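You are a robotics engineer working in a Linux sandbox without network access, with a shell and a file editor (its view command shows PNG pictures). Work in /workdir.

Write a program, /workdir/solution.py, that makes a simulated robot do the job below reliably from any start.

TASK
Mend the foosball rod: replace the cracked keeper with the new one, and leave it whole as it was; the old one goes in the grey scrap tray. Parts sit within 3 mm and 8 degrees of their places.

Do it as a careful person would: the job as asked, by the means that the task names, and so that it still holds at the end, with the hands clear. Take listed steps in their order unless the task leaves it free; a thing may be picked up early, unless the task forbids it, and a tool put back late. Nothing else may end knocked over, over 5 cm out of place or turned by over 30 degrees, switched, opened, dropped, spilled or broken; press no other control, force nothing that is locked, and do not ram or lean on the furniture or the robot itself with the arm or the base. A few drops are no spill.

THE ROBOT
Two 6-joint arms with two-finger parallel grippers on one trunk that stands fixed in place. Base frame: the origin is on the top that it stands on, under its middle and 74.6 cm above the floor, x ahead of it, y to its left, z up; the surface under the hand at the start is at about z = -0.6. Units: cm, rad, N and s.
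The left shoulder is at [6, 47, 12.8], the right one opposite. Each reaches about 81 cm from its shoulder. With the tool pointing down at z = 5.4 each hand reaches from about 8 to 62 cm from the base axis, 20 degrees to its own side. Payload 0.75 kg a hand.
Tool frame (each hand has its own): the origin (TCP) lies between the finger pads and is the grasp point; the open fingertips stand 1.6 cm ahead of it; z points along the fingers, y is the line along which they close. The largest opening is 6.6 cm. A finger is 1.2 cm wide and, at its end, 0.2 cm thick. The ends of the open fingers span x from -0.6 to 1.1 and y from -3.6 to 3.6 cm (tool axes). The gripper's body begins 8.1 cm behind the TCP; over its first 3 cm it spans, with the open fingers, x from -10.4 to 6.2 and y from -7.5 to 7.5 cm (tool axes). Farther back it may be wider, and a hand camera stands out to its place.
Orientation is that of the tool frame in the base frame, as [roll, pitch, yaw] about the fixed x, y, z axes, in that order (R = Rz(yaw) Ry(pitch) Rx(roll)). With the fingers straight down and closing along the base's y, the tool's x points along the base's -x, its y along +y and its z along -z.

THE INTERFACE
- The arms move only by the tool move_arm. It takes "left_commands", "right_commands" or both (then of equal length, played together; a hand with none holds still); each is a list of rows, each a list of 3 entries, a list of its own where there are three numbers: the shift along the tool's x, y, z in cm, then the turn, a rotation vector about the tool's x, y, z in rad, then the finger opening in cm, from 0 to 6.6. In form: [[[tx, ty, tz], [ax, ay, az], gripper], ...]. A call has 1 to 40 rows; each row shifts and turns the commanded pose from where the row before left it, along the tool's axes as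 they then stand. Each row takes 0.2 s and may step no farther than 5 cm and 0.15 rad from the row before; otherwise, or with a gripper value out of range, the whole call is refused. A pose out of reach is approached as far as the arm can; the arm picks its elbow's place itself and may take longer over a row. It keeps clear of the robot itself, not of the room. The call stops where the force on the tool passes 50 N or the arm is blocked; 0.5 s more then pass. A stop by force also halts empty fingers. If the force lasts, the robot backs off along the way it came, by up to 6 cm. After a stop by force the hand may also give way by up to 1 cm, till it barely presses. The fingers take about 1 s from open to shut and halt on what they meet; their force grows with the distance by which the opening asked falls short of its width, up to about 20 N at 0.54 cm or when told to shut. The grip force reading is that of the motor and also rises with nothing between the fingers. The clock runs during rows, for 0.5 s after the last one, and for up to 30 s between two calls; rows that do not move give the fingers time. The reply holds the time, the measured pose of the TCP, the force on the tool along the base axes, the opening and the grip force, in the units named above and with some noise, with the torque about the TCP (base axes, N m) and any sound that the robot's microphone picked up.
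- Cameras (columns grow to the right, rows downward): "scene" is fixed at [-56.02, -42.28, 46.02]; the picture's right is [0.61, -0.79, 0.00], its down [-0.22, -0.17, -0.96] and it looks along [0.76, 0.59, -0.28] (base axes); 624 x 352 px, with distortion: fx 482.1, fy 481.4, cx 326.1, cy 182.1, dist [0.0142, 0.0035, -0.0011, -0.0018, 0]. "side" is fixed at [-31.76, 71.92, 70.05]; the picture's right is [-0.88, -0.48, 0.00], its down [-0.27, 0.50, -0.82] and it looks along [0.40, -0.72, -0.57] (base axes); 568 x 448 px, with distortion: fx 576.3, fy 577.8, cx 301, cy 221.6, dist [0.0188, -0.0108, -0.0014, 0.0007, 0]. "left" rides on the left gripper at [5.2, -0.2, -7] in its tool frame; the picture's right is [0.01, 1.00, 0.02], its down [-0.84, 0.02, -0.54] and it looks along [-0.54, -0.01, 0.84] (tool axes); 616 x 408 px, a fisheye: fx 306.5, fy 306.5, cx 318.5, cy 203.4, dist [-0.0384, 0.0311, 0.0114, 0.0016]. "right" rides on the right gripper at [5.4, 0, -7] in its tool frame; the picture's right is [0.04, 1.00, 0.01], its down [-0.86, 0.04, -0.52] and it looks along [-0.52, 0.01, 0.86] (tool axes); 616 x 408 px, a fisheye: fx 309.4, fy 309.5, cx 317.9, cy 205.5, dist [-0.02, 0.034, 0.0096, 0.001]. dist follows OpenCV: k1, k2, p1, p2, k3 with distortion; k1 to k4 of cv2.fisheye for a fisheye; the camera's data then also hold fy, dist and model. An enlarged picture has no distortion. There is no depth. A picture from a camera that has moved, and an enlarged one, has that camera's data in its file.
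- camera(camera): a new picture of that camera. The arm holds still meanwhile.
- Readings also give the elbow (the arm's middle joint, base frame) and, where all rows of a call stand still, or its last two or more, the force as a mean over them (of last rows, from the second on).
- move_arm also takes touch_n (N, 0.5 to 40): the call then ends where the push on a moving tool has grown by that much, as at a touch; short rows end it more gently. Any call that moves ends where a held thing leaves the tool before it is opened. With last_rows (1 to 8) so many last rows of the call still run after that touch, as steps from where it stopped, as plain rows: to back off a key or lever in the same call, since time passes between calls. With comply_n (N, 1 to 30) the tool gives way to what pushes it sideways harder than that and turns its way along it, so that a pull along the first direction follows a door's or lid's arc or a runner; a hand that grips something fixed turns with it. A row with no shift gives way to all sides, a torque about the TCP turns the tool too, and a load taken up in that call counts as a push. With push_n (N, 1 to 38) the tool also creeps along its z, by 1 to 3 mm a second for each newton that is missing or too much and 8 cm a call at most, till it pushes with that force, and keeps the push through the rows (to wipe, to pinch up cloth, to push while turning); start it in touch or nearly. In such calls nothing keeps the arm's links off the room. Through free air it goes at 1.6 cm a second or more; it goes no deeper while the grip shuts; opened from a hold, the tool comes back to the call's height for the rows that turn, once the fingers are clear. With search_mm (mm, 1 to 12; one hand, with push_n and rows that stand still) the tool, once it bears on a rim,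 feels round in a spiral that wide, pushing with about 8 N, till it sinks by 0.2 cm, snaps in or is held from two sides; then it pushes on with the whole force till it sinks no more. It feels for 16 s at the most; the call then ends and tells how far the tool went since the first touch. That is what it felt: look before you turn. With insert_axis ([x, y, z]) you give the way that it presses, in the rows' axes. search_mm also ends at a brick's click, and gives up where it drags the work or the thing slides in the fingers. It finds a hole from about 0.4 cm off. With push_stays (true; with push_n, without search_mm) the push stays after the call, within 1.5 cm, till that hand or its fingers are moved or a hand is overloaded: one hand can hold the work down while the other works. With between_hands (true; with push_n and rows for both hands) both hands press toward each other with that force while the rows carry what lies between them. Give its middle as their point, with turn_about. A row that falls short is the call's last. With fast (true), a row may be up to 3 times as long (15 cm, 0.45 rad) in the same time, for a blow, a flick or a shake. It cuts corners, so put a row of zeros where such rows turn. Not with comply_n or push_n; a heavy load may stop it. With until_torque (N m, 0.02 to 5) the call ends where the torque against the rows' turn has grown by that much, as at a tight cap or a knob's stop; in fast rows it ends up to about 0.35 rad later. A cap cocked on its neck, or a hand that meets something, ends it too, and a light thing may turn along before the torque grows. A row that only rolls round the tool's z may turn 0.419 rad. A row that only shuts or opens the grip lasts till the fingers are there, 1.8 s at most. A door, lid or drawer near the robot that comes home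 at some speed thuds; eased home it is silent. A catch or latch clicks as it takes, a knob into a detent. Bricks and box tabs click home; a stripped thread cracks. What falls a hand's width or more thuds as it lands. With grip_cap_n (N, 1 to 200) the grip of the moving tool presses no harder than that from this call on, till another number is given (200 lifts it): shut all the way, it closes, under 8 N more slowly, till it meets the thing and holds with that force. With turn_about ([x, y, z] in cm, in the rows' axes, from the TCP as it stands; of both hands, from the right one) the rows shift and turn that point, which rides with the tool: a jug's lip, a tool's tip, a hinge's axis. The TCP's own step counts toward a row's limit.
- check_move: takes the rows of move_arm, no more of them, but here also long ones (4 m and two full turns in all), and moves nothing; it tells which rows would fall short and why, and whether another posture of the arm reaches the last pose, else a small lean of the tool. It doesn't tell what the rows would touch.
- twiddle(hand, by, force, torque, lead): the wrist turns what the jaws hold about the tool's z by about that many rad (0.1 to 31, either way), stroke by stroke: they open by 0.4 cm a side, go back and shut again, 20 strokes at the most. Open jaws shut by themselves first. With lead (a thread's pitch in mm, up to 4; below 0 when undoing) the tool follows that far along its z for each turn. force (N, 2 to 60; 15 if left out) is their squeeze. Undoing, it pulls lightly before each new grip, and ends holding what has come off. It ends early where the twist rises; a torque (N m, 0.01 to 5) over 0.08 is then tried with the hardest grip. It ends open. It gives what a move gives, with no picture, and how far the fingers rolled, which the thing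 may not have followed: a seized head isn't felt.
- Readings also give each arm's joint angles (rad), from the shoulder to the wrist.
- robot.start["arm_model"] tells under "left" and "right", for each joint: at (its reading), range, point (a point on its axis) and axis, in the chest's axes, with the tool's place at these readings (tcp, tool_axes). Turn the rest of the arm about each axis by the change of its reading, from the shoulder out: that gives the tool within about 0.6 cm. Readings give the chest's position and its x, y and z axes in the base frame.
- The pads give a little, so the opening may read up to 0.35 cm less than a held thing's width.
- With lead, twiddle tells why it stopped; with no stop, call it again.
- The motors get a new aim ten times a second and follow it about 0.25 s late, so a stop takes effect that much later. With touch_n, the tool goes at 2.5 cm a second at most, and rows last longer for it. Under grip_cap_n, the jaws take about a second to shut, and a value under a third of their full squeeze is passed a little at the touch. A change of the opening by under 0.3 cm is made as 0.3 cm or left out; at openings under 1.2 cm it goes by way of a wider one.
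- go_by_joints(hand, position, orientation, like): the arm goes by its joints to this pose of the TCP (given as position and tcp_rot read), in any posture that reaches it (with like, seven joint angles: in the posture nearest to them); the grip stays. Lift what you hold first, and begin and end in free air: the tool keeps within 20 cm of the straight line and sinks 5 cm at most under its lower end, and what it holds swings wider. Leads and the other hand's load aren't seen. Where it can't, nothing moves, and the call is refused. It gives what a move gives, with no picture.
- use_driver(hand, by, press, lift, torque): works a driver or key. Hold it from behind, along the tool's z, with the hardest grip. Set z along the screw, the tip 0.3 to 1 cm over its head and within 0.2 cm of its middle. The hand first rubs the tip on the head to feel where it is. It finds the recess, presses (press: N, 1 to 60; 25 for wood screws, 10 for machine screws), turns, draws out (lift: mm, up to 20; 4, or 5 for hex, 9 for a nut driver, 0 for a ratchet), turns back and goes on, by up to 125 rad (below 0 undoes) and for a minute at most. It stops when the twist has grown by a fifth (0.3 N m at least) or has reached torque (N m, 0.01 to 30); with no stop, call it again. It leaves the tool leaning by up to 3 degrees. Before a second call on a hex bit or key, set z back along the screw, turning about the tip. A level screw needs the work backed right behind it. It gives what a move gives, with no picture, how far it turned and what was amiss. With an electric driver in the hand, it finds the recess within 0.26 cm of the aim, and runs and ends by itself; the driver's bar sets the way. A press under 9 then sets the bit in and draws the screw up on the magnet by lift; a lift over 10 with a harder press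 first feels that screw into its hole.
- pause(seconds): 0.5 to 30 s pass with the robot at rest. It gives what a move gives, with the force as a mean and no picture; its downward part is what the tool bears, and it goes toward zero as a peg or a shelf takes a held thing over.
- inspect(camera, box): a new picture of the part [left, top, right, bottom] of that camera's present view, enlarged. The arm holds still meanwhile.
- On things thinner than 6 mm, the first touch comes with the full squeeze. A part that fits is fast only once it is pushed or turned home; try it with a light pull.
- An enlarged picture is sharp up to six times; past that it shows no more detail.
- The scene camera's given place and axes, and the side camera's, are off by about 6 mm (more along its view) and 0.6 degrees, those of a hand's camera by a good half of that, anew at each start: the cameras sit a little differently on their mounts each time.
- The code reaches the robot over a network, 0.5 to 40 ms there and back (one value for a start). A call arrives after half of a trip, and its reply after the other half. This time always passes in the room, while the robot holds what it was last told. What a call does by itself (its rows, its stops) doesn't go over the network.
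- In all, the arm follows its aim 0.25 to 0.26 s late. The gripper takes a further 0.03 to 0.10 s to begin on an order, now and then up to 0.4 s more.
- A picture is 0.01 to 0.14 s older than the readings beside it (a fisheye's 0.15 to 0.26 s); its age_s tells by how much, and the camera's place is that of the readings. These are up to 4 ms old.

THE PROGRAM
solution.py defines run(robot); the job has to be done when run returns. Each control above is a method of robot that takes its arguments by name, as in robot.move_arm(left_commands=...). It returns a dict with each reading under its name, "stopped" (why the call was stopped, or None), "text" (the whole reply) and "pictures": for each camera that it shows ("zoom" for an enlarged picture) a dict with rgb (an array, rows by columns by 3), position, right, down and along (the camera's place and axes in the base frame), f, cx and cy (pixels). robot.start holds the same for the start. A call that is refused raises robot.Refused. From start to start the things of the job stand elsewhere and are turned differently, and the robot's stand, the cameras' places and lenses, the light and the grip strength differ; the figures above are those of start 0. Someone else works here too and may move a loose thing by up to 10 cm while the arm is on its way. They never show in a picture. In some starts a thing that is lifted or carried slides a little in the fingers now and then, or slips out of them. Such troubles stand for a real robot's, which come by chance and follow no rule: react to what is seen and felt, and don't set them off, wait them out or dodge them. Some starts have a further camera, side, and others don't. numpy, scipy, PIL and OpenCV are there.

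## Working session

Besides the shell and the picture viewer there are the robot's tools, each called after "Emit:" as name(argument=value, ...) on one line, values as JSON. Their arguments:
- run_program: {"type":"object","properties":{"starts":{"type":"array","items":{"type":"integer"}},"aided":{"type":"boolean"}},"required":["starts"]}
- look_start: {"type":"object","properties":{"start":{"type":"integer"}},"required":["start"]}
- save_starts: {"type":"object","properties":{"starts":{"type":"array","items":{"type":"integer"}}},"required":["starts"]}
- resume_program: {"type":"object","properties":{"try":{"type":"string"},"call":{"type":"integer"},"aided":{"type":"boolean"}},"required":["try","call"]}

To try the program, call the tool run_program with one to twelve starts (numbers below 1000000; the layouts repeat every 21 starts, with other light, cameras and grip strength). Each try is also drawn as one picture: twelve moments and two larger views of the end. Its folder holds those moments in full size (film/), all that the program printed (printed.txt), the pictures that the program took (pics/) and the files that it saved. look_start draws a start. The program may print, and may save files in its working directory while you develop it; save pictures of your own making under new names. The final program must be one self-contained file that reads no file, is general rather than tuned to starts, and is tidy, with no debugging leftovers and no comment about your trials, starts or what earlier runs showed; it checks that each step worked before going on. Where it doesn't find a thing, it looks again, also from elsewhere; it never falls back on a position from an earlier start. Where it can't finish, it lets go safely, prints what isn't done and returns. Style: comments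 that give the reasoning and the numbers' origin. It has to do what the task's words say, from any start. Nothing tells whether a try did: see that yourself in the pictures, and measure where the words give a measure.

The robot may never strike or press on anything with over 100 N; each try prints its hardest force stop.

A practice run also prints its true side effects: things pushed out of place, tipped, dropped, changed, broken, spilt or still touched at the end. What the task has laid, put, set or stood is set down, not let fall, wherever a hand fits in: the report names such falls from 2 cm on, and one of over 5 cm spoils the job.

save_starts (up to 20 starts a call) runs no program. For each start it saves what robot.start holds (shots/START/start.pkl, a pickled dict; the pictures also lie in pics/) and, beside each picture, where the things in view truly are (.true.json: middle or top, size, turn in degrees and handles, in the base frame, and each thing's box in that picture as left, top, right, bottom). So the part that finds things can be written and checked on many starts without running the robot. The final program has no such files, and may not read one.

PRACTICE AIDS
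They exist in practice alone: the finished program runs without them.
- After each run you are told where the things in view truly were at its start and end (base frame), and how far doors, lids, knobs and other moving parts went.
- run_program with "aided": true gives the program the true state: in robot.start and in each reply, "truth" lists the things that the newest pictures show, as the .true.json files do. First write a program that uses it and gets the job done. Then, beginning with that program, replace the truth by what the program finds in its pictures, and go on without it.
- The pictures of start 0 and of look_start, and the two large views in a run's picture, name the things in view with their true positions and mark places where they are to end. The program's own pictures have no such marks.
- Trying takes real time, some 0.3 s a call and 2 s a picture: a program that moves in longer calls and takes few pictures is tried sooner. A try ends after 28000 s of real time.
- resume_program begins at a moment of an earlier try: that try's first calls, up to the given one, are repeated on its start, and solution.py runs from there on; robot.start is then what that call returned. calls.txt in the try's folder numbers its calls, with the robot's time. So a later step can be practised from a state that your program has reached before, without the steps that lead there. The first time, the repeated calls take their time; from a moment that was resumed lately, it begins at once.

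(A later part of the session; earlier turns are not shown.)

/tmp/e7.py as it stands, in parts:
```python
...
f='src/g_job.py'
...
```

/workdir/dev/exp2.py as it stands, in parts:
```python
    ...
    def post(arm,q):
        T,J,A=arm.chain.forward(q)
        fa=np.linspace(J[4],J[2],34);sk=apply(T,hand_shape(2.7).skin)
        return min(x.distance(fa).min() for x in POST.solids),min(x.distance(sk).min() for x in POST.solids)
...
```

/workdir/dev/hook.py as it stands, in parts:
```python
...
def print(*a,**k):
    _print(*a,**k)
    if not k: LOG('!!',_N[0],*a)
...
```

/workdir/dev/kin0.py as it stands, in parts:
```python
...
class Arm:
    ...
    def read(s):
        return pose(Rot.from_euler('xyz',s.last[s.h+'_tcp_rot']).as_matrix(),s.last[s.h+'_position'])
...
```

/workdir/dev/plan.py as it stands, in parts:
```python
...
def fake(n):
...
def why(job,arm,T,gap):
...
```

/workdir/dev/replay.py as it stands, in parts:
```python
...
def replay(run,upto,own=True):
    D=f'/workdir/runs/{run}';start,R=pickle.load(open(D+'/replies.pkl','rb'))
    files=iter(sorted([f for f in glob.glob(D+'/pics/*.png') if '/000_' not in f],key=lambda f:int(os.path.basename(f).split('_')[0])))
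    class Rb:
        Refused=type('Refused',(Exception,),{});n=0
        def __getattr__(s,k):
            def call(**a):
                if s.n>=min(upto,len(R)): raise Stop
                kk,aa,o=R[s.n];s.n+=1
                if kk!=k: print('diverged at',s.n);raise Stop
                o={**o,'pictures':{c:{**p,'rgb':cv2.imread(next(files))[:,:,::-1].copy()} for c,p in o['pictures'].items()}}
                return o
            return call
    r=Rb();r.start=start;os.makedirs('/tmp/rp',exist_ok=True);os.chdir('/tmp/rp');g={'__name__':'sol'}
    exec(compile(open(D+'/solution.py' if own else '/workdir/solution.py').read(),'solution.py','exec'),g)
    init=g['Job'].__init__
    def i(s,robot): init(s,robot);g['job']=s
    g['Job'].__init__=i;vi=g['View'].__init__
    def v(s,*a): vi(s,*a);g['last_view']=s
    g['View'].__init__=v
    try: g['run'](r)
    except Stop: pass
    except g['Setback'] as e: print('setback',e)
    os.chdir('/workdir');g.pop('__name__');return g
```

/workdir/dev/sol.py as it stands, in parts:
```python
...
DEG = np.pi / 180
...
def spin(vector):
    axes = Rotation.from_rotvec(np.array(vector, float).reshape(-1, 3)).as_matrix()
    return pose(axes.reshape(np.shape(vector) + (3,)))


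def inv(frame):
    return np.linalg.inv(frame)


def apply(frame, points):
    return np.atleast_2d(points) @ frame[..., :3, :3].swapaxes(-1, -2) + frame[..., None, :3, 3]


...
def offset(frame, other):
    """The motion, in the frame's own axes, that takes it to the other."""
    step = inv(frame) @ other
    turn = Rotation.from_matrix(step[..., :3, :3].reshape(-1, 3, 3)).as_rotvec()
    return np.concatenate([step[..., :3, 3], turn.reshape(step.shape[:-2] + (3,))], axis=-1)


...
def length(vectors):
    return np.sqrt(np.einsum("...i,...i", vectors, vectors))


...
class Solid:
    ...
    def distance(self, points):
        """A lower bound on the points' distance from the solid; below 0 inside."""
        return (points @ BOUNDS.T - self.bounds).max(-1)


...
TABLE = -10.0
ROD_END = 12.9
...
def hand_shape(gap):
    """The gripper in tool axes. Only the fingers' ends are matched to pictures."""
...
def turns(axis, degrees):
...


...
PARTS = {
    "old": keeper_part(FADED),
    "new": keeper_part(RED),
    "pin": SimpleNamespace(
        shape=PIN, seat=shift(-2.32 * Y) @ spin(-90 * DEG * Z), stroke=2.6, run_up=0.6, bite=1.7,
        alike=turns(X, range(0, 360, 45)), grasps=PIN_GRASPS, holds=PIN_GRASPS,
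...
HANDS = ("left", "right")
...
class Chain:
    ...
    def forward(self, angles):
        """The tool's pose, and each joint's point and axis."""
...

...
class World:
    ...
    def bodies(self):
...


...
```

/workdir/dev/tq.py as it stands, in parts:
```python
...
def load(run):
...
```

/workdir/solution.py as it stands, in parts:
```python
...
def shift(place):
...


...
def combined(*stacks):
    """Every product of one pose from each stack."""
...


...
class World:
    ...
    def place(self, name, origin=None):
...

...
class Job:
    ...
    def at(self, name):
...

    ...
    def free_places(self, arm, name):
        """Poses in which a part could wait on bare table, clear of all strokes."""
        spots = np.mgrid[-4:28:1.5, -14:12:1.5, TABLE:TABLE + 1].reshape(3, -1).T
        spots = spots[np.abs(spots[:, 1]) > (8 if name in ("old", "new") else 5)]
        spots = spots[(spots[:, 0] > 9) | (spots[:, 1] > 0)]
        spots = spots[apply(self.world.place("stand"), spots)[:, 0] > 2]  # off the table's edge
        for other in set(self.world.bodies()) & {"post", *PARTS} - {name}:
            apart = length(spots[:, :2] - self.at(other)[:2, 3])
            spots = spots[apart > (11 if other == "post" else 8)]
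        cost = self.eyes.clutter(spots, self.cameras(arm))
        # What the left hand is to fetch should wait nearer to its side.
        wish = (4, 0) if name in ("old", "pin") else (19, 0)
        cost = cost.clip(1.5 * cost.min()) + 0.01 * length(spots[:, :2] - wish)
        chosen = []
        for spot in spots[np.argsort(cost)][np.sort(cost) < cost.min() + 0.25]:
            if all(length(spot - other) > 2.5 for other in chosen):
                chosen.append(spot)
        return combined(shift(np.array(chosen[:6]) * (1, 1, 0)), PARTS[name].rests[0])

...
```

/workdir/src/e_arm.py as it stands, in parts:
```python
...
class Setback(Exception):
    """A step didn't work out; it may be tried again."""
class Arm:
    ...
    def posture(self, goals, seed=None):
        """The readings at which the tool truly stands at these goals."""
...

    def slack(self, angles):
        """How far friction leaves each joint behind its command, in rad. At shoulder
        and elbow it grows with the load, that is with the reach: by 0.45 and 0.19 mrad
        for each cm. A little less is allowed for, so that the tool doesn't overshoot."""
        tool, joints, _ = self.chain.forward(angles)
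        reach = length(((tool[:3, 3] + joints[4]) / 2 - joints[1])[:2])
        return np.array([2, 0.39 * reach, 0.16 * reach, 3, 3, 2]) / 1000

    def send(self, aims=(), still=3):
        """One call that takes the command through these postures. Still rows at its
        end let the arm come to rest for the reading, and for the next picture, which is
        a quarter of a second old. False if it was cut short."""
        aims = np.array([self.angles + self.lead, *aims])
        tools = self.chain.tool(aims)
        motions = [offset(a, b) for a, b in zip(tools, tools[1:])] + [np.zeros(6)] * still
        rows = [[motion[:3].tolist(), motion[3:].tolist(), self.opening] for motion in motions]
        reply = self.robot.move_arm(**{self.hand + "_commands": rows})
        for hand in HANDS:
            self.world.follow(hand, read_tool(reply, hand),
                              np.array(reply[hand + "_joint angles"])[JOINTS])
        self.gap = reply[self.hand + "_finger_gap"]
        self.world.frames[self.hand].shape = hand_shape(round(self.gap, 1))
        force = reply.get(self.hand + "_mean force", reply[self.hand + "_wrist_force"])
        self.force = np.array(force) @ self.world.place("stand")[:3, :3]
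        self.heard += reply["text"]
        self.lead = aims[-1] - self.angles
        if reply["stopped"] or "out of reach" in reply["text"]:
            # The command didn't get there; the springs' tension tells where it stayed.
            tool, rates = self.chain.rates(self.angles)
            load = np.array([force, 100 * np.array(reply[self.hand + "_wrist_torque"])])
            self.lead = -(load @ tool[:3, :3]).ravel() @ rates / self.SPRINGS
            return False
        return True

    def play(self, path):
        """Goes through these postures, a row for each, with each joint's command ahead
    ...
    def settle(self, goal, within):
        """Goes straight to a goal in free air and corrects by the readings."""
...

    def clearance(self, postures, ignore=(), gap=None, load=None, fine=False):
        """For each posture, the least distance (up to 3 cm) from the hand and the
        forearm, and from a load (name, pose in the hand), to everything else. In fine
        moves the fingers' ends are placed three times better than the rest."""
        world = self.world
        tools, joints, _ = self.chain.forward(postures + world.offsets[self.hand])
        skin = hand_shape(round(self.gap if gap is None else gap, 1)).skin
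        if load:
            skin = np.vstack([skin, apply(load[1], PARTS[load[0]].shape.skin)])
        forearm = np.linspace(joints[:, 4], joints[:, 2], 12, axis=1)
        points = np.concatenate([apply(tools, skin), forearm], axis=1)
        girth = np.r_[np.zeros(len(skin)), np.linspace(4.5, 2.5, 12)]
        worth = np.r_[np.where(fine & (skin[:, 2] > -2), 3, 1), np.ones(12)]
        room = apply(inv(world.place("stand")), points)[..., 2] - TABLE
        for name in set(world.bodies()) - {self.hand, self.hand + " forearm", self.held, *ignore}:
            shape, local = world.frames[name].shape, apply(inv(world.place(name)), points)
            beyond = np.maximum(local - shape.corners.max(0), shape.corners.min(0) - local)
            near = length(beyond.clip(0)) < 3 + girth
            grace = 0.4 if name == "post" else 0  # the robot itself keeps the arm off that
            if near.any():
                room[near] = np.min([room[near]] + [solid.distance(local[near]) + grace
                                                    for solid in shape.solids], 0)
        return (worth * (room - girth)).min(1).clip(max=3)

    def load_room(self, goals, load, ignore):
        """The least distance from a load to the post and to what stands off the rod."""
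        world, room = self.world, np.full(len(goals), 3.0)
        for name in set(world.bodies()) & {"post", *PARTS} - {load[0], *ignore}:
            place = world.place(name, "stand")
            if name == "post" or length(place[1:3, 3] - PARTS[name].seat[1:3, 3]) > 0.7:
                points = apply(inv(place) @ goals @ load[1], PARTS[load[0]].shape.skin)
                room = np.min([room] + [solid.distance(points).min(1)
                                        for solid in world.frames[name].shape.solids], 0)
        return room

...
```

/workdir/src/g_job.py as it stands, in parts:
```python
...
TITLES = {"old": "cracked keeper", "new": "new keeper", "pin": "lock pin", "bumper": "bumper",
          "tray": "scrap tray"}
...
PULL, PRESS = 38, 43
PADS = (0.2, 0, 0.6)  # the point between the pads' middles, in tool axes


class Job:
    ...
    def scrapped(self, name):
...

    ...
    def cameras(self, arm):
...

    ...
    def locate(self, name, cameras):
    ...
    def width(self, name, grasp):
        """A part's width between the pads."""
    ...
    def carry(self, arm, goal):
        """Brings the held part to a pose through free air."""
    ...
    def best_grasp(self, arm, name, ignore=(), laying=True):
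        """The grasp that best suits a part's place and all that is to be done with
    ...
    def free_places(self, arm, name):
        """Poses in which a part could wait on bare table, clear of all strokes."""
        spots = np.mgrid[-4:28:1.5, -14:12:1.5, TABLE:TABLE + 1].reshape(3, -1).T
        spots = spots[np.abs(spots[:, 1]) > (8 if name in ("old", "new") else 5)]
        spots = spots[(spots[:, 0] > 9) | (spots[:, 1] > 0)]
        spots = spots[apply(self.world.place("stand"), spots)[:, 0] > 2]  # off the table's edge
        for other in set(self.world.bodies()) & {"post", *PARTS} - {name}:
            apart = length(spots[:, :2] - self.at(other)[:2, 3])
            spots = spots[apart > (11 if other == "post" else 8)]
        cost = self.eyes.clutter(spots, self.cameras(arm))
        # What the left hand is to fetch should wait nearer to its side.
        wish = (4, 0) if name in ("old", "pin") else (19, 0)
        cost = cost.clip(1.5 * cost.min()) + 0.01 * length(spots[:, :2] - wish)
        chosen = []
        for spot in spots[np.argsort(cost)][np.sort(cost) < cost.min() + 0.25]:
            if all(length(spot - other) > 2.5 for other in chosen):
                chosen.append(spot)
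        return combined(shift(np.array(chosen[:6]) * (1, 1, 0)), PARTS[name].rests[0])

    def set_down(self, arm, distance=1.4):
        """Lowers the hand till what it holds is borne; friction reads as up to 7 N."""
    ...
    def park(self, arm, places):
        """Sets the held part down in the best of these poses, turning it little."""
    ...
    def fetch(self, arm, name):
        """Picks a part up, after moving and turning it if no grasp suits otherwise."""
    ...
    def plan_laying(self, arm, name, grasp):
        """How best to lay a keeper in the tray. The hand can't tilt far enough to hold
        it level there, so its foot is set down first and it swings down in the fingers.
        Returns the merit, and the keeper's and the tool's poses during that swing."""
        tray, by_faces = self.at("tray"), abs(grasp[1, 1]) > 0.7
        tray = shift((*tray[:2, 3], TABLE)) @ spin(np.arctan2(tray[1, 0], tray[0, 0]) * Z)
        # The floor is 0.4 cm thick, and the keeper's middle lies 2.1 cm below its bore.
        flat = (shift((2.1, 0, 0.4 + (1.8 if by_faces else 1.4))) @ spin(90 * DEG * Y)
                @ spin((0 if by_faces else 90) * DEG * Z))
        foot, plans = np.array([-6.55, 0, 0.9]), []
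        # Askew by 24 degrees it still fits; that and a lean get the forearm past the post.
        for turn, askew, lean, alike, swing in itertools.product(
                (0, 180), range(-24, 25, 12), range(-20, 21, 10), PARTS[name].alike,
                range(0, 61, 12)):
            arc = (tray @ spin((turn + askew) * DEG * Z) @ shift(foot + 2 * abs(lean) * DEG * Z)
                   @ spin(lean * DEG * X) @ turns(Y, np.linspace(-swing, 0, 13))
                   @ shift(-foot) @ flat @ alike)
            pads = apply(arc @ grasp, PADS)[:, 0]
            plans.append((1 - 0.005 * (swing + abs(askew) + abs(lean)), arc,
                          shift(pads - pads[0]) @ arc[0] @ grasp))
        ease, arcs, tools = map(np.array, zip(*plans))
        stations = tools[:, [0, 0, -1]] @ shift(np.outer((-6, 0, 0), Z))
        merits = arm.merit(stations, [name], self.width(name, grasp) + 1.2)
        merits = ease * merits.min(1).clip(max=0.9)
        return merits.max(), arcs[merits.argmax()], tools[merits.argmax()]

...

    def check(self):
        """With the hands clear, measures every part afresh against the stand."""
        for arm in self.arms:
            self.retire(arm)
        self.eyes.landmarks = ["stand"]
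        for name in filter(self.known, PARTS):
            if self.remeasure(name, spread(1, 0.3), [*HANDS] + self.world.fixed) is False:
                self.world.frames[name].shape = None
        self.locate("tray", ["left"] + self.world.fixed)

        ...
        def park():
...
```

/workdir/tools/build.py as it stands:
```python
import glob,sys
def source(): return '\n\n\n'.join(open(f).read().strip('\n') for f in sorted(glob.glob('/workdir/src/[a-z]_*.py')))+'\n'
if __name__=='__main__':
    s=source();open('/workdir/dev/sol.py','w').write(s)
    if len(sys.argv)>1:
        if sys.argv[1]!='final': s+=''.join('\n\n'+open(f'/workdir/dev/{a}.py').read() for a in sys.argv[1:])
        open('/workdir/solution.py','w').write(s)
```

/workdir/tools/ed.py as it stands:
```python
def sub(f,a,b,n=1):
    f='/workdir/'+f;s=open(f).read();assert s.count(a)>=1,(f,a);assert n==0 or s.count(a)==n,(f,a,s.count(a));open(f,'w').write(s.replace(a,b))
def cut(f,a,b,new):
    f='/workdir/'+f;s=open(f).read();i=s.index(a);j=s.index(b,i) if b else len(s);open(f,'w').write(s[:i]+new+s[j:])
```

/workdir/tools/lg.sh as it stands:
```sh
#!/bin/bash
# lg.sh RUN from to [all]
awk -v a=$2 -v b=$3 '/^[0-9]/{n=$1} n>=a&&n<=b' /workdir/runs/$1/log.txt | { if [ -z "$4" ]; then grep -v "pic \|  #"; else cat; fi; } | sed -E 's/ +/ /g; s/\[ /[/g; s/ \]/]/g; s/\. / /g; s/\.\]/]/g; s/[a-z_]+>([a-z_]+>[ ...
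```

```bash
cd /workdir && export OMP_NUM_THREADS=1 && grep -n "free_places" runs/016_start8/log.txt | cut -c1-80; cat > dev/z5.py <<'E'
import sys,numpy as np,cv2
from replay import replay
run,n=sys.argv[1],int(sys.argv[2])
import replay as rp
src=open(f'/workdir/runs/{run}/solution.py').read()
src=src.replace("        # What the left hand is to fetch","        _C=cost.copy()\n        # What the left hand is to fetch").replace("        return combined(shift(np.array(chosen[:6])","        _G.setdefault('fp',[]).append((spots,_C,chosen))\n        return combined(shift(np.array(chosen[:6])")
open('/tmp/s.py','w').write(src)
import builtins;_o=open
rp.open=lambda f,*a:_o('/tmp/s.py') if f.endswith('solution.py') else _o(f,*a)
g=replay(run,n)
for spots,C,ch in g['_G']['fp']:
    for y in np.unique(spots[:,1])[::-1]:
        print(f'{y:5.1f}',' '.join((f'{min(C[m][0]*10,99):2.0f}' if (m:=(spots[:,0]==x)&(spots[:,1]==y)).any() else ' .') for x in np.arange(-4,28,1.5)))
    print(np.array(ch)[:6,:2].tolist())
j=g['job'];print(j.at('new')[:3,3],j.at('right')[:3,3],j.at('leaflet')[:3,3],g['apply'](g['inv'](j.world.place('stand')),(6,-47,0)))
E
cd dev && python3 z5.py 016_start8 67
```

```text
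131:31 pic right step>put_by>free_places>clutter
132:32 pic scene step>put_by>free_places>clutter
133:33 pic side step>put_by>free_places>clutter
196:64 pic right step>put_by>free_places>clutter
197:65 pic scene step>put_by>free_places>clutter
198:66 pic side step>put_by>free_places>clutter
Setback: there is no place to put the bumper down.
 11.5 51 44 43 41 43 43 42 41 40 39 32 28 23 17 11 10  9  8  5  4  4  3
 10.0 37 36 33 33 33 33 31 30 25 22 19 18 17 16 14 12 10  9  8  5  4  4
  8.5 37 35 33 31 30 26 18 17 18 19 19 18 18 17 15 14 12 10  9  6  4  4
  7.0 36  .  .  .  .  . 18 17 18 19 19 19 18 17 16 15 13 10  9  7  5  6
  5.5  .  .  .  .  .  .  . 20 19 19 19 19 19 17 16 15 13 10 10  7  6  6
[[26.0, 7.0], [24.5, 10.0], [27.5, 10.0]]
 11.5 51 50 46 45 56 50 51 46 50 56 54 42 28 17 14 10 27  8  8  8  9  8
 10.0 51 51 51 51 59 51 52 51 47 23 21 20 19 17 18 15 12 11 11 11 11 10
  8.5 63 67 65 58 51 39 20 16 17 20 21 21 20 19 19 17 15 12 12 11 11 11
  7.0 64  .  .  .  .  . 17 17 20 20 21 21 21 20 19 18 15 13 12 11 11 12
  5.5  .  .  .  .  .  .  . 20 20 20 21 21 21 20 19 18 15 13 12 11 11 90
[[23.0, 5.5], [26.0, 5.5], [23.0, 8.5], [26.0, 8.5], [18.5, 11.5], [21.5, 11.5]]
[20.87 -6.2  -1.4 ] [15.29  0.23  2.01] [  0.   8. -10.] [[45.87  7.03 -9.68]]
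```

View /workdir/runs/016_start8/film.png

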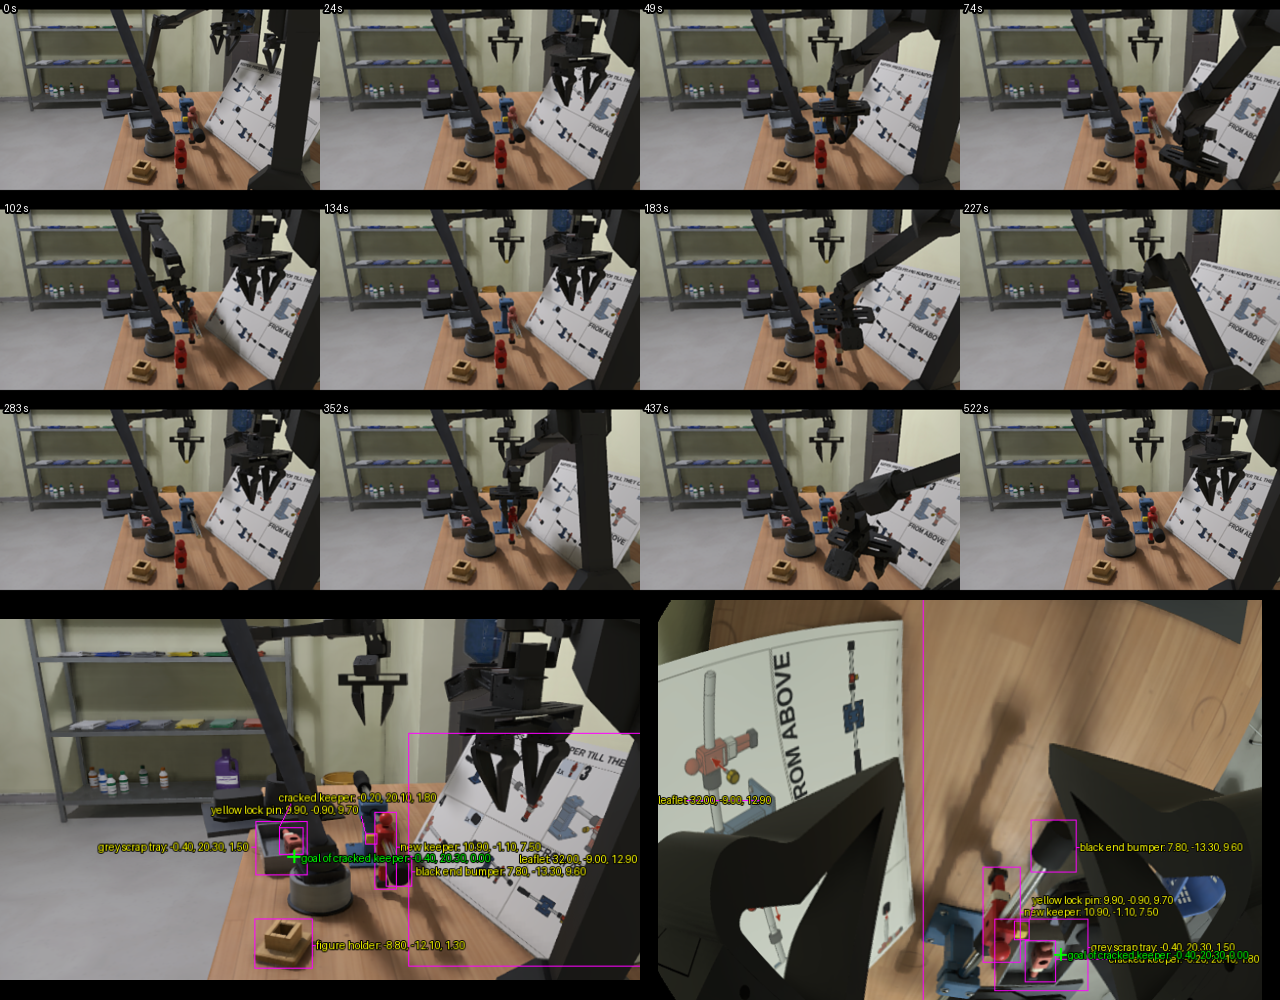

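```bash
cd /workdir && export OMP_NUM_THREADS=1 && mkdir -p old/v16 && cp src/*.py old/v16/ && cat > /tmp/e.py <<'E'
import sys;sys.path.insert(0,'/workdir/tools')
from ed import *
A='src/e_arm.py';G='src/g_job.py'
cut(A,'''        """How far friction leaves each joint''','    def send(','''        """How far friction leaves each joint behind its command, in rad: half of what
        is lost when it turns round. At the shoulder it grows with the load, that is with
        the reach. A tenth less is allowed for, so that the tool doesn't overshoot."""
        tool, joints, _ = self.chain.forward(angles)
        reach = length(((tool[:3, 3] + joints[4]) / 2 - joints[1])[:2])
        return np.array([2, 4 + 0.26 * reach, 5.5, 2, 2, 1.5]) / 1000

''')
cut(A,'    def clearance(','    def load_room(','''    def clearance(self, postures, ignore=(), gap=None, load=None, fine=False):
        """For each posture, the least distance (up to 3 cm) from the hand and the
        forearm, and from a load (name, pose in the hand), to everything else. In fine
        moves the fingers' ends are placed three times better than the rest."""
        world, skin = self.world, hand_shape(round(self.gap if gap is None else gap, 1)).skin
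        if load:
            skin = np.vstack([skin, apply(load[1], PARTS[load[0]].shape.skin)])
        girth = np.r_[np.zeros(len(skin)), np.linspace(5, 2.5, 12)]
        worth = np.r_[np.where(fine & (skin[:, 2] > -2), 3, 1), np.ones(12)]

        def limb(angles):
            tools, joints, _ = self.chain.forward(angles)
            forearm = np.linspace(joints[:, 4], joints[:, 2], 12, axis=1)
            return np.concatenate([apply(tools, skin), forearm], axis=1)
        points = limb(postures + world.offsets[self.hand])
        room = apply(inv(world.place("stand")), points)[..., 2] - TABLE
        # The arm's own pedestal takes up 8 cm round its first axis.
        room[:, :-12] = room[:, :-12].clip(
            max=length(points[:, :-12, :2] - self.chain.points[0, :2]) - 8)
        for name in set(world.bodies()) - {self.hand, self.hand + " forearm", self.held, *ignore}:
            # The robot itself keeps the arm off its post, and goes by the readings in that.
            body, grace = (limb(postures), 0.4) if name == "post" else (points, 0)
            shape, local = world.frames[name].shape, apply(inv(world.place(name)), body)
            beyond = np.maximum(local - shape.corners.max(0), shape.corners.min(0) - local)
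            near = length(beyond.clip(0)) < 3 + girth
            if near.any():
                room[near] = np.min([room[near]] + [solid.distance(local[near]) + grace
                                                    for solid in shape.solids], 0)
        return (worth * (room - girth)).min(1).clip(max=3)

''')
cut(G,'        spots = np.mgrid[-4:28','        for other in set(self.world.bodies()) & {"post"','''        spots = np.mgrid[-4:28:1.5, -14:self.at("leaflet")[1, 3] - 2:1.5, TABLE:TABLE + 1]
        spots = spots.reshape(3, -1).T
        # The keeper and the fingers sweep along the rod and 4 cm beyond its end.
        off_stroke = length(spots[:, :2] - spots[:, :1].clip(max=ROD_END + 4) * (1, 0))
        spots = spots[off_stroke > (7.5 if name in ("old", "new") else 5)]
        spots = spots[(spots[:, 0] > 9) | (spots[:, 1] > 0)]  # the hand with the pin comes there
        spots = spots[apply(self.world.place("stand"), spots)[:, 0] > -1]  # off the table's edge
''')
cut(G,'        foot, plans = np.array([-6.55','    def check(self)','''        # The foot's upper edge leans out as the keeper rises, so it lands farther in.
        foot, plans = np.array([-6.55, 0, 0.9]), []
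        # Askew by 24 degrees it still fits; that and a lean get the forearm past the post.
        for turn, askew, lean, alike, swing in itertools.product(
                (0, 180), range(-24, 25, 12), range(-20, 21, 10), PARTS[name].alike,
                range(0, 61, 12)):
            rise = np.linspace(swing, 0, 13)
            landing = foot + 2 * abs(lean) * DEG * Z + 2.6 * np.outer(np.sin(rise * DEG), X)
            arc = (tray @ spin((turn + askew) * DEG * Z) @ shift(landing) @ spin(lean * DEG * X)
                   @ turns(Y, -rise) @ shift(-foot) @ flat @ alike)
            pads = apply(arc @ grasp, PADS)[:, 0]
            plans.append((1 - 0.005 * (swing + abs(askew) + abs(lean)), arc,
                          shift(pads - pads[0]) @ arc[0] @ grasp))
        ease, arcs, tools = map(np.array, zip(*plans))
        stations = shift(np.outer((HOVER, 0, 0), Z)) @ tools[:, [0, 0, -1]]
        merits = arm.merit(stations, [name], self.width(name, grasp) + 1.2)
        merits = ease * merits.min(1).clip(max=0.9)
        return merits.max(), arcs[merits.argmax()], tools[merits.argmax()]

    def scrap(self, arm, name):
        self.locate("tray", self.cameras(self.left))
        if self.scrapped(name):
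            return
        if not arm.held:
            self.fetch(arm, name)
        for _ in range(4):
            merit, arc, tools = self.plan_laying(arm, name, self.world.place(arm.hand, name))
            if merit < 0:
                self.park(arm, self.free_places(arm, name))
                raise Setback(f"the {TITLES[name]} needs a better grip")
            miss = offset(shift(HOVER * Z) @ arc[0], self.at(name))
            if length(miss[:3]) < 2 and length(miss[3:]) < 0.3:
                break
            self.carry(arm, shift(HOVER * Z) @ arc[0])
            self.locate("tray", [*HANDS] + self.world.fixed)
        else:
            raise Setback("the tray doesn't stay in its place")
        arm.settle(shift((HOVER - 0.5) * Z) @ tools[0], 0.5)
        arm.settle(tools[0], 0.5)
        arm.play(arm.posture(tools, arm.angles))
        reached = length(tools[:, :3, 3] - arm.tool[:3, 3]).argmin()
        self.world.frames[name].local = inv(tools[reached]) @ arc[reached]
        if arm.tool[2, 3] > tools[-1, 2, 3] + 1.5:
            raise Setback("the hand doesn't get down into the tray")
        self.set_down(arm, 2)

''')
sub(G,'''PADS = (0.2, 0, 0.6)  # the point between the pads' middles, in tool axes
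''','''PADS = (0.2, 0, 0.6)  # the point between the pads' middles, in tool axes
HOVER = 4.0  # over the tray's floor; its walls stand 3.2 cm above that
''')
E
python3 /tmp/e.py && python3 tools/build.py && cat > dev/z6.py <<'E'
from plan import *
import time
for n in map(int,sys.argv[1:]):
    job=None
    for m in (n,n+21,n+42,n+63):
        try: job=job or fake(m)
        except FileNotFoundError: pass
    if not job: print(n,'none');continue
    L,R=job.arms;o=[]
    o.append('pin%.2f'%job.best_grasp(L,'pin')[1]);o.append('bump%.2f'%job.best_grasp(R,'bumper')[1])
    for k in('pin','bumper'): job.world.frames[k].shape=None
    t=time.time();g,m=job.best_grasp(R,'old');o.append('old%.2f'%m)
    if g is not None:
        m,arc,T=job.plan_laying(R,'old',g);o.append('lay%.2f rise%.0f '%(m,np.arcsin(arc[0][2,2])/DEG)+why(job,R,shift(4*Z)@T[0],4)+' | '+why(job,R,T[-1],4))
    print(n,*o,'%.0fs'%(time.time()-t),flush=True)
E
cd dev && (python3 z6.py 0 1 2 3 4 5 6 7 8 9 10 > /tmp/a & python3 z6.py 11 12 13 14 15 16 17 18 19 20 > /tmp/b; wait; cat /tmp/a /tmp/b)
```

```text
0 pin0.75 bump1.36 old0.64 lay0.64 rise47 lee0.37 | lee0.41 tray1.3 3s
1 none
2 pin1.21 bump1.33 old0.68 lay0.68 rise48 lee0.49 | lee0.46 post1.2 5s
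3 pin1.22 bump1.27 old0.26 lay0.26 rise59 lee0.19 | lee0.42 post0.5 tray1.0 2s
4 pin1.20 bump1.34 old-1.87 lay0.57 rise60 lee0.56 | lee0.19 4s
5 pin0.56 bump1.36 old0.54 lay0.54 rise44 lee0.36 | lee0.35 post1.3 tray1.3 3s
6 pin1.20 bump1.35 old0.75 lay0.75 rise24 lee0.56 | lee0.48 post1.2 tray1.2 5s
7 pin0.75 bump1.34 old0.72 lay0.75 rise24 lee0.41 | lee0.36 tray1.2 4s
8 pin0.46 bump1.35 old0.59 lay0.59 rise34 lee0.41 | lee0.36 post1.4 tray1.2 3s
9 pin0.47 bump1.35 old0.68 lay0.68 rise36 lee0.47 | lee0.43 post1.3 tray1.2 5s
10 pin0.26 bump0.01 old-0.22 lay0.10 rise24 lee0.27 | lee0.32 post0.2 tray0.6 stand0.9 3s
11 none
12 pin0.26 bump1.35 old0.44 lay0.44 rise34 lee0.46 | lee0.39 tray1.3 post0.9 stand1.0 5s
13 pin0.50 bump1.35 old0.43 lay0.43 rise54 lee0.18 | lee0.40 tray1.2 3s
14 pin1.20 bump1.28 old0.62 lay0.62 rise47 lee0.21 | lee0.38 tray1.2 post1.4 5s
15 pin1.20 bump1.35 old0.79 lay0.79 rise24 lee0.52 | lee0.45 5s
16 pin0.52 bump1.36 old0.64 lay0.64 rise47 lee0.42 | lee0.45 tray1.1 4s
17 pin0.51 bump1.35 old0.50 lay0.53 rise11 lee0.49 | lee0.42 post0.9 3s
18 pin1.20 bump1.34 old0.79 lay0.79 rise12 lee0.54 | lee0.47 tray1.1 post1.2 5s
19 pin0.74 bump1.28 old0.50 lay0.58 rise59 lee0.41 | lee0.50 tray1.4 5s
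20 none
```

```bash
cd /workdir && export OMP_NUM_THREADS=1 && cat > /tmp/e.py <<'E'
import sys;sys.path.insert(0,'/workdir/tools')
from ed import *
A='src/e_arm.py';G='src/g_job.py'
cut(A,'        for name in set(world.bodies()) - {self.hand, self.hand + " forearm", self.held','            shape, local = world.frames[name].shape','''        others = set(world.bodies()) - {self.hand, self.hand + " forearm", self.held, *ignore}
        # The arm's outline here is generous, and the robot itself keeps it off the post;
        # in doing so it goes by the readings, so these must be clear as well.
        tests = [(name, points, 0.9 * (name == "post")) for name in others]
        for name, body, grace in tests + [("post", limb(postures), 0.4)]:
''')
sub(G,'''        if merit < 0:
            raise Setback(f"there is no room''','''        if merit < -0.3:  # the hand's outline is generous by that much
            raise Setback(f"there is no room''')
E
python3 /tmp/e.py && python3 tools/build.py hook && cat tools/res.py
```

```text
# res.py RUNPREFIX : forces and rejected looks per run
import sys,glob,re,numpy as np
for D in sorted(glob.glob(f'/workdir/runs/{sys.argv[1]}*')):
    L=open(D+'/log.txt').read().split('\n');F={};rej=[];cur=''
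    for l in L:
        m=re.match(r'(\d+) t\d+ (\w) (\S+) \d+ p.*F \[(.*?)\] g (\S+) (\S+)',l)
        if m:
            f=np.linalg.norm([float(x) for x in m[4].split()]);s=m[3].split('>');k=m[2]+':'+(s[-2] if s[-1] in('slide','settle','travel','relax','grip') and len(s)>1 else s[-1])+f'{float(m[5]):.1f}'
            if f>24: F[k]=max(F.get(k,0),int(f))
    print(D.split('/')[-1],L[-2],F)
```

Emit:
run_program(starts=[105,107,111,112,118,119,121,122,123,115])

```text
start 105: the program ran to its end; ended at 439 s after 384 calls; force stops 0; side effects: none; picture: runs/018_start105/film.png
truly, at the start (base frame, cm): new keeper middle [22.3, -9.3, 6.0], turned -18.0 degrees; yellow lock pin middle [13.7, -2.6, 9.4], turned -103.0 degrees; black end bumper middle [11.8, -15.0, 9.4], turned 77.0 degrees; cracked keeper middle [14.6, -2.8, 7.3], turned -103.0 degrees; grey scrap tray top [3.7, 17.8, -0.2], turned -105.0 degrees; leaflet middle [44.0, -6.5, 12.7], turned -98.0 degrees; grey scrap tray middle [3.7, 17.8, 1.1], turned -105.0 degrees; figure holder middle [-0.2, -15.1, 1.1], turned -61.0 degrees
truly, at the end (base frame, cm): new keeper middle [14.6, -2.8, 7.3], turned 78.0 degrees; yellow lock pin middle [13.7, -2.6, 9.4], turned -103.0 degrees; black end bumper middle [11.8, -15.0, 9.4], turned -13.0 degrees; cracked keeper middle [5.7, 16.9, 1.6], turned -103.0 degrees; grey scrap tray top [4.2, 17.5, -0.2], turned -104.0 degrees; figure holder middle [-0.2, -15.1, 1.1], turned -61.0 degrees; grey scrap tray middle [4.2, 17.5, 1.1], turned -104.0 degrees; leaflet middle [44.0, -6.5, 12.7], turned -98.0 degrees
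Setback: the hand doesn't get down into the tray.
The rod is mended.

start 107: the program ran to its end; ended at 453 s after 376 calls; force stops 0; side effects: none; picture: runs/018_start107/film.png
truly, at the start (base frame, cm): new keeper middle [13.2, -19.6, 5.8], turned 48.0 degrees; yellow lock pin middle [18.5, 0.1, 9.3], turned -92.0 degrees; black end bumper middle [19.0, -12.5, 9.3], turned 88.0 degrees; cracked keeper middle [19.4, 0.1, 7.2], turned -92.0 degrees; grey scrap tray top [5.2, 18.3, -0.3], turned -89.0 degrees; leaflet middle [40.5, 7.0, 12.6], turned -111.0 degrees; figure holder middle [7.4, -11.6, 1.0], turned -96.0 degrees; grey scrap tray middle [5.2, 18.3, 0.9], turned -89.0 degrees
truly, at the end (base frame, cm): new keeper middle [19.4, 0.1, 7.2], turned 88.0 degrees; yellow lock pin middle [18.5, 0.1, 9.3], turned -92.0 degrees; black end bumper middle [19.0, -12.5, 9.3], turned -2.0 degrees; cracked keeper middle [5.3, 18.6, 1.5], turned 83.0 degrees; grey scrap tray top [5.2, 18.3, -0.3], turned -89.0 degrees; figure holder middle [7.4, -11.6, 1.0], turned -96.0 degrees; grey scrap tray middle [5.2, 18.3, 0.9], turned -89.0 degrees; leaflet middle [40.5, 7.0, 12.6], turned -111.0 degrees
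The rod is mended.

start 111: the program ran to its end; ended at 474 s after 374 calls; force stops 0; side effects: none; picture: runs/018_start111/film.png
truly, at the start (base frame, cm): new keeper middle [26.3, -10.4, 6.3], turned -112.0 degrees; yellow lock pin middle [17.0, -1.4, 9.8], turned -92.0 degrees; black end bumper middle [17.5, -14.0, 9.8], turned 88.0 degrees; cracked keeper middle [18.0, -1.4, 7.7], turned -92.0 degrees; grey scrap tray top [2.9, 17.1, 0.1], turned -103.0 degrees; leaflet middle [45.3, 5.5, 13.0], turned -88.0 degrees; grey scrap tray middle [2.9, 17.1, 1.4], turned -103.0 degrees; figure holder middle [1.8, -15.4, 1.5], turned -148.0 degrees
truly, at the end (base frame, cm): new keeper middle [17.9, -1.4, 7.7], turned -92.0 degrees; yellow lock pin middle [17.1, -1.4, 9.8], turned -92.0 degrees; black end bumper middle [17.5, -14.0, 9.8], turned 178.0 degrees; cracked keeper middle [3.2, 17.6, 1.9], turned 69.0 degrees; grey scrap tray top [2.9, 17.1, 0.1], turned -103.0 degrees; figure holder middle [1.8, -15.4, 1.5], turned -148.0 degrees; grey scrap tray middle [2.9, 17.1, 1.4], turned -103.0 degrees; leaflet middle [45.3, 5.5, 13.0], turned -88.0 degrees
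The rod is mended.

start 112: the program ran to its end; ended at 480 s after 381 calls; force stops 0; side effects: none; picture: runs/018_start112/film.png
truly, at the start (base frame, cm): new keeper middle [5.3, -19.8, 5.7], turned -25.0 degrees; yellow lock pin middle [14.8, 0.3, 9.1], turned -94.0 degrees; black end bumper middle [14.9, -12.3, 9.1], turned 86.0 degrees; cracked keeper middle [15.8, 0.2, 7.0], turned -94.0 degrees; grey scrap tray top [2.0, 19.5, -0.5], turned -90.0 degrees; leaflet middle [39.7, -2.9, 12.4], turned -82.0 degrees; grey scrap tray middle [2.0, 19.5, 0.8], turned -90.0 degrees; figure holder middle [2.0, -9.8, 0.8], turned -94.0 degrees
truly, at the end (base frame, cm): new keeper middle [15.7, 0.2, 7.0], turned -94.0 degrees; yellow lock pin middle [14.8, 0.3, 9.1], turned -95.0 degrees; black end bumper middle [14.9, -12.3, 9.1], turned -4.0 degrees; cracked keeper middle [2.0, 19.0, 1.3], turned 102.0 degrees; grey scrap tray top [2.0, 19.5, -0.5], turned -90.0 degrees; figure holder middle [2.0, -9.8, 0.8], turned -94.0 degrees; grey scrap tray middle [2.0, 19.5, 0.8], turned -90.0 degrees; leaflet middle [39.7, -2.9, 12.4], turned -82.0 degrees
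The rod is mended.

start 118: the program ran to its end; ended at 494 s after 397 calls; force stops 7, the hardest at 70 N; side effects: none; picture: runs/018_start118/film.png
truly, at the start (base frame, cm): new keeper middle [22.0, -4.3, 6.0], turned -19.0 degrees; yellow lock pin middle [11.8, -1.3, 9.4], turned -99.0 degrees; black end bumper middle [10.9, -13.9, 9.4], turned 81.0 degrees; cracked keeper middle [12.8, -1.5, 7.3], turned -99.0 degrees; grey scrap tray top [0.1, 18.4, -0.1], turned -95.0 degrees; leaflet middle [40.6, -11.0, 12.7], turned -103.0 degrees; grey scrap tray middle [0.1, 18.4, 1.3], turned -95.0 degrees; figure holder middle [-4.8, -11.9, 1.1], turned -101.0 degrees
truly, at the end (base frame, cm): new keeper middle [12.8, -1.4, 7.3], turned -99.0 degrees; yellow lock pin middle [11.9, -1.3, 9.4], turned -98.0 degrees; black end bumper middle [9.1, -24.0, 1.0], turned 171.0 degrees; cracked keeper middle [0.3, 18.8, 1.7], turned 111.0 degrees; grey scrap tray top [0.1, 18.4, -0.1], turned -95.0 degrees; leaflet middle [40.6, -11.0, 12.7], turned -103.0 degrees; figure holder middle [-4.8, -11.9, 1.1], turned -101.0 degrees; grey scrap tray middle [0.1, 18.4, 1.3], turned -95.0 degrees
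Setback: the hand was stopped.
Setback: the hand was stopped.
Setback: the hand was stopped.
Setback: the hand was stopped.
Setback: the hand was stopped.
Setback: the hand was stopped.
Setback: the hand was stopped.
Not done: the bumper isn't home on the rod.

start 119: the program ran to its end; ended at 471 s after 388 calls; force stops 0; side effects: none; picture: runs/018_start119/film.png
truly, at the start (base frame, cm): new keeper middle [22.5, -13.7, 6.3], turned -59.0 degrees; yellow lock pin middle [16.5, -1.5, 9.8], turned -94.0 degrees; black end bumper middle [16.7, -14.1, 9.8], turned 86.0 degrees; cracked keeper middle [17.5, -1.6, 7.7], turned -94.0 degrees; grey scrap tray top [2.4, 18.6, 0.2], turned -105.0 degrees; leaflet middle [43.6, 4.6, 13.1], turned -85.0 degrees; figure holder middle [7.3, -11.4, 1.5], turned -104.0 degrees; grey scrap tray middle [2.4, 18.6, 1.6], turned -105.0 degrees
truly, at the end (base frame, cm): new keeper middle [17.5, -1.5, 7.7], turned -93.0 degrees; yellow lock pin middle [16.5, -1.5, 9.8], turned -93.0 degrees; black end bumper middle [16.7, -14.1, 9.8], turned 176.0 degrees; cracked keeper middle [2.5, 18.9, 2.0], turned 77.0 degrees; grey scrap tray top [2.4, 18.6, 0.2], turned -105.0 degrees; figure holder middle [7.3, -11.4, 1.5], turned -104.0 degrees; grey scrap tray middle [2.4, 18.6, 1.6], turned -105.0 degrees; leaflet middle [43.6, 4.6, 13.1], turned -85.0 degrees
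The rod is mended.

start 121: the program ran to its end; ended at 484 s after 398 calls; force stops 0; side effects: none; picture: runs/018_start121/film.png
truly, at the start (base frame, cm): new keeper middle [5.1, -22.0, 6.4], turned 22.0 degrees; yellow lock pin middle [12.3, -3.2, 9.8], turned -97.0 degrees; black end bumper middle [11.7, -15.8, 9.8], turned 83.0 degrees; cracked keeper middle [13.3, -3.3, 7.7], turned -97.0 degrees; grey scrap tray top [1.1, 16.7, 0.3], turned -95.0 degrees; leaflet middle [39.0, -8.3, 13.1], turned -98.0 degrees
truly, at the end (base frame, cm): new keeper middle [13.3, -3.3, 7.7], turned 83.0 degrees; yellow lock pin middle [12.3, -3.2, 9.8], turned -96.0 degrees; black end bumper middle [11.7, -15.8, 9.8], turned 173.0 degrees; cracked keeper middle [0.9, 16.8, 2.1], turned -92.0 degrees; grey scrap tray top [1.1, 16.7, 0.3], turned -95.0 degrees; figure holder middle [-1.9, -15.1, 1.5], turned -139.0 degrees; leaflet middle [39.0, -8.3, 13.1], turned -98.0 degrees; grey scrap tray middle [1.1, 16.7, 1.7], turned -95.0 degrees
The rod is mended.

start 122: the program ran to its end; ended at 304 s after 272 calls; force stops 0; side effects: none; picture: runs/018_start122/film.png
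truly, at the start (base frame, cm): new keeper middle [20.3, 0.2, 5.7], turned 94.0 degrees; yellow lock pin middle [9.8, -0.6, 9.1], turned -100.0 degrees; black end bumper middle [8.6, -13.1, 9.1], turned 80.0 degrees; cracked keeper middle [10.8, -0.8, 7.0], turned -100.0 degrees; grey scrap tray top [-0.4, 20.0, -0.5], turned -105.0 degrees; leaflet middle [38.3, 1.4, 12.4], turned -97.0 degrees; figure holder middle [-4.6, -13.1, 0.8], turned -49.0 degrees
truly, at the end (base frame, cm): new keeper middle [20.3, 0.2, 5.7], turned 94.0 degrees; yellow lock pin middle [27.6, 26.6, 0.0], turned 2.0 degrees; black end bumper middle [6.7, -23.3, 0.7], turned 170.0 degrees; cracked keeper middle [-0.4, 20.3, 1.3], turned 59.0 degrees; grey scrap tray top [-0.3, 20.2, -0.5], turned -105.0 degrees; grey scrap tray middle [-0.3, 20.2, 0.9], turned -105.0 degrees; figure holder middle [-4.6, -13.1, 0.8], turned -49.0 degrees; leaflet middle [38.3, 1.4, 12.4], turned -97.0 degrees
Setback: the hand doesn't get down into the tray.
Setback: the arm was stopped on its way.
Setback: the arm was stopped on its way.
Setback: the arm was stopped on its way.
Setback: the arm was stopped on its way.
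Setback: the arm was stopped on its way.
Setback: the arm was stopped on its way.
Setback: the arm was stopped on its way.
Setback: the arm was stopped on its way.
Setback: the arm was stopped on its way.
Setback: the arm was stopped on its way.
Setback: the arm was stopped on its way.
Setback: the arm was stopped on its way.
Setback: the arm was stopped on its way.
Setback: the arm was stopped on its way.
Setback: there is no place to put the lock pin down.
Setback: there is no place to put the lock pin down.
Setback: the arm was stopped on its way.
Not done: the new keeper isn't home on the rod; the lock pin isn't home on the rod; the bumper isn't home on the rod.

start 123: the program ran to its end; ended at 482 s after 375 calls; force stops 0; side effects: none; picture: runs/018_start123/film.png
truly, at the start (base frame, cm): new keeper middle [26.8, -0.7, 6.1], turned 169.0 degrees; yellow lock pin middle [18.8, -0.4, 9.5], turned -89.0 degrees; black end bumper middle [20.0, -13.0, 9.5], turned 91.0 degrees; cracked keeper middle [19.7, -0.4, 7.4], turned -89.0 degrees; grey scrap tray top [3.7, 17.4, -0.1], turned -99.0 degrees; leaflet middle [45.6, 7.5, 12.8], turned -97.0 degrees; figure holder middle [5.1, -17.9, 1.2], turned -66.0 degrees; grey scrap tray middle [3.7, 17.4, 1.2], turned -99.0 degrees
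truly, at the end (base frame, cm): new keeper middle [19.8, -0.4, 7.4], turned 91.0 degrees; yellow lock pin middle [18.8, -0.4, 9.5], turned -88.0 degrees; black end bumper middle [20.0, -13.0, 9.5], turned -179.0 degrees; cracked keeper middle [4.0, 17.2, 1.7], turned 81.0 degrees; grey scrap tray top [3.7, 17.4, -0.1], turned -99.0 degrees; figure holder middle [5.1, -17.9, 1.2], turned -66.0 degrees; grey scrap tray middle [3.7, 17.4, 1.2], turned -99.0 degrees; leaflet middle [45.6, 7.5, 12.8], turned -97.0 degrees
The rod is mended.

start 115: the program ran to its end; ended at 517 s after 455 calls; force stops 0; side effects: none; picture: runs/018_start115/film.png
truly, at the start (base frame, cm): new keeper middle [11.7, -24.4, 5.6], turned -17.0 degrees; yellow lock pin middle [12.0, -5.3, 9.1], turned -97.0 degrees; black end bumper middle [11.3, -17.9, 9.1], turned 83.0 degrees; cracked keeper middle [12.9, -5.5, 7.0], turned -97.0 degrees; grey scrap tray top [2.0, 14.8, -0.5], turned -101.0 degrees; leaflet middle [30.9, -2.9, 12.3], turned -104.0 degrees
truly, at the end (base frame, cm): new keeper middle [12.9, -5.4, 7.0], turned -97.0 degrees; yellow lock pin middle [12.0, -5.3, 9.1], turned -97.0 degrees; black end bumper middle [11.3, -17.9, 9.1], turned -7.0 degrees; cracked keeper middle [1.8, 14.5, 1.3], turned -97.0 degrees; grey scrap tray top [2.0, 14.8, -0.5], turned -101.0 degrees; leaflet middle [30.9, -2.9, 12.3], turned -104.0 degrees; figure holder middle [-6.5, -14.6, 0.8], turned -50.0 degrees; grey scrap tray middle [2.0, 14.8, 0.8], turned -101.0 degrees
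Setback: the hand doesn't get down into the tray.
Setback: the hand doesn't get down into the tray.
The rod is mended.
```

```bash
cd /workdir && grep -h '!!' runs/018_start118/log.txt | head -2; grep -h '!!' runs/018_start122/log.txt | head -2; grep -h '!!' runs/018_start1[01]5/log.txt; n=$(grep -h '!!' runs/018_start118/log.txt | head -1 | cut -d' ' -f2); W=250 tools/lg.sh 018_start118 $((n-16)) $((n+1)); grep "let_go bumper" runs/018_start118/log.txt; n=$(grep -h '!!' runs/018_start122/log.txt | head -1 | cut -d' ' -f2); W=250 tools/lg.sh 018_start122 $((n-3)) $((n+32))
```

```text
!! 304 Setback: the hand was stopped.
!! 319 Setback: the hand was stopped.
!! 180 Setback: the hand doesn't get down into the tray.
!! 213 Setback: the arm was stopped on its way.
!! 178 Setback: the hand doesn't get down into the tray.
!! 384 The rod is mended.
!! 197 Setback: the hand doesn't get down into the tray.
!! 222 Setback: the hand doesn't get down into the tray.
!! 455 The rod is mended.
288 t364 l put_on>let_go 14 p [-2.89 -4.14 6.94] F [0 0 -6] g 3.53 0.0
 => let_go pin [-0.01 0.04 0.04 0.16 0.11 0.67]
292 t372 l retire>travel 34 p [-34.02 4.12 14.62] F [4 5 3] g 3.53 0.0
 => stayed bumper [10.34 -0.22 -8.41 -1.82 -0.59 -0.49]
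296 t374 r fetch>take>grip 5 p [24.55 5.96 14.92] F [-5 1 2] g 4.76 0.1
297 t377 r fetch>take>travel 14 p [20.07 0.19 -1.56] F [-2 1 4] g 4.76 0.1
 => stayed bumper [10.34 -0.22 -8.41 -1.99 -0.61 -0.34]
 => stayed bumper [10.33 -0.22 -8.41 -1.95 -0.58 -0.11]
302 t380 r fetch>take>settle 8 p [21.3 0.02 -4.49] F [0 1 9] g 4.76 0.1
 => stayed bumper [10.32 -0.23 -8.41 -2.04 -0.53 -0.13]
304 t382 r fetch>take>settle 8 p [20.87 -0.01 -5.56] F [5 -1 -1] g 4.76 0.1 stopped in row 5 (right hand): the force on the tool passed its limit at 68 N (the readings are from after the stop); the commanded pose is now the measured one
!! 304 Setback: the hand was stopped.
305 t383 r recover>relax 7 p [20.89 -0 -5.55] F [1 1 2] g 4.76 0.0
   => let_go bumper [10.35 -0.24 -8.4  -1.16 -0.55 -0.39]
 => stayed tray [-18.8 -14.57 -10 -0.46 -0.11 175.45]
178 t205 r scrap>settle 6 p [-16.59 -12.96 1.66] F [-20 -4 1] g 2.75 33.0
179 t208 r scrap>settle 8 p [-16.63 -12.83 -2.25] F [-20 -4 -0] g 2.75 33.2
180 t211 r step>scrap 17 p [-16.66 -14.88 -4.78] F [12 2 6] g 2.75 32.7
!! 180 Setback: the hand doesn't get down into the tray.
181 t213 r recover>relax 7 p [-16.77 -14.96 -5.15] F [10 2 2] g 2.75 32.8
 => stayed tray [-18.89 -14.59 -10 -0.34 -0.11 175.33]
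 => check_hold old [-17.15 -15.06 -5.68 -7.92 74.04 -26.06] hand [0.18 -0 0.62] x [0.56 -0 -0.83]
186 t216 r carry>travel 8 p [-15.83 -13.94 -2.96] F [-15 -3 -2] g 2.75 32.4
 => check_hold old [-16.21 -13.98 -3.54 -4.22 77.75 -27.69] hand [0.18 -0 0.63] x [0.55 -0 -0.83]
190 t218 r carry>travel 7 p [-16.09 -14.19 -0.85] F [-8 -1 -3] g 2.75 33.5
 => check_hold old [-16.52 -14.26 -1.36 -5.6 79.65 -27.92] hand [0.17 -0 0.64] x [0.55 -0 -0.83]
 => stayed tray [-18.88 -14.56 -10 -0.43 -0.15 175.35]
198 t222 r scrap>settle 8 p [-16.19 -14.07 0.43] F [17 3 -3] g 2.75 33.0
199 t224 r scrap>settle 8 p [-15.95 -14.03 -3.67] F [7 1 -0] g 2.75 32.5
200 t228 r step>scrap 17 p [-16.87 -15.04 -5.26] F [14 3 5] g 2.75 33.2
201 t229 r set_down>slide 5 p [-16.82 -15.25 -5.85] F [9 2 4] g 2.75 32.7
202 t230 r set_down>slide 5 p [-16.73 -15.46 -6.33] F [-2 -1 7] g 2.75 32.9
203 t232 r set_down>slide 5 p [-16.8 -15.52 -6.4] F [-4 -1 11] g 2.75 33.2
204 t234 r set_down>slide>relax 7 p [-16.85 -15.54 -6.4] F [1 1 8] g 2.75 32.3
205 t236 r set_down>let_go>grip 5 p [-16.83 -15.54 -6.45] F [-6 -2 1] g 4.25 0.1
206 t239 r set_down>let_go 14 p [-14.51 -14.17 -1.85] F [-15 -4 -2] g 4.25 0.0 right hand out of reach, approached as far as the arm can: row 10 (row 10: the arm would meet the robot's body; short by 0.5 cm and 0.0 rad)
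 => let_go old [-16.88 -15.37 -7.79 16.26 88.66 -16.59]
```

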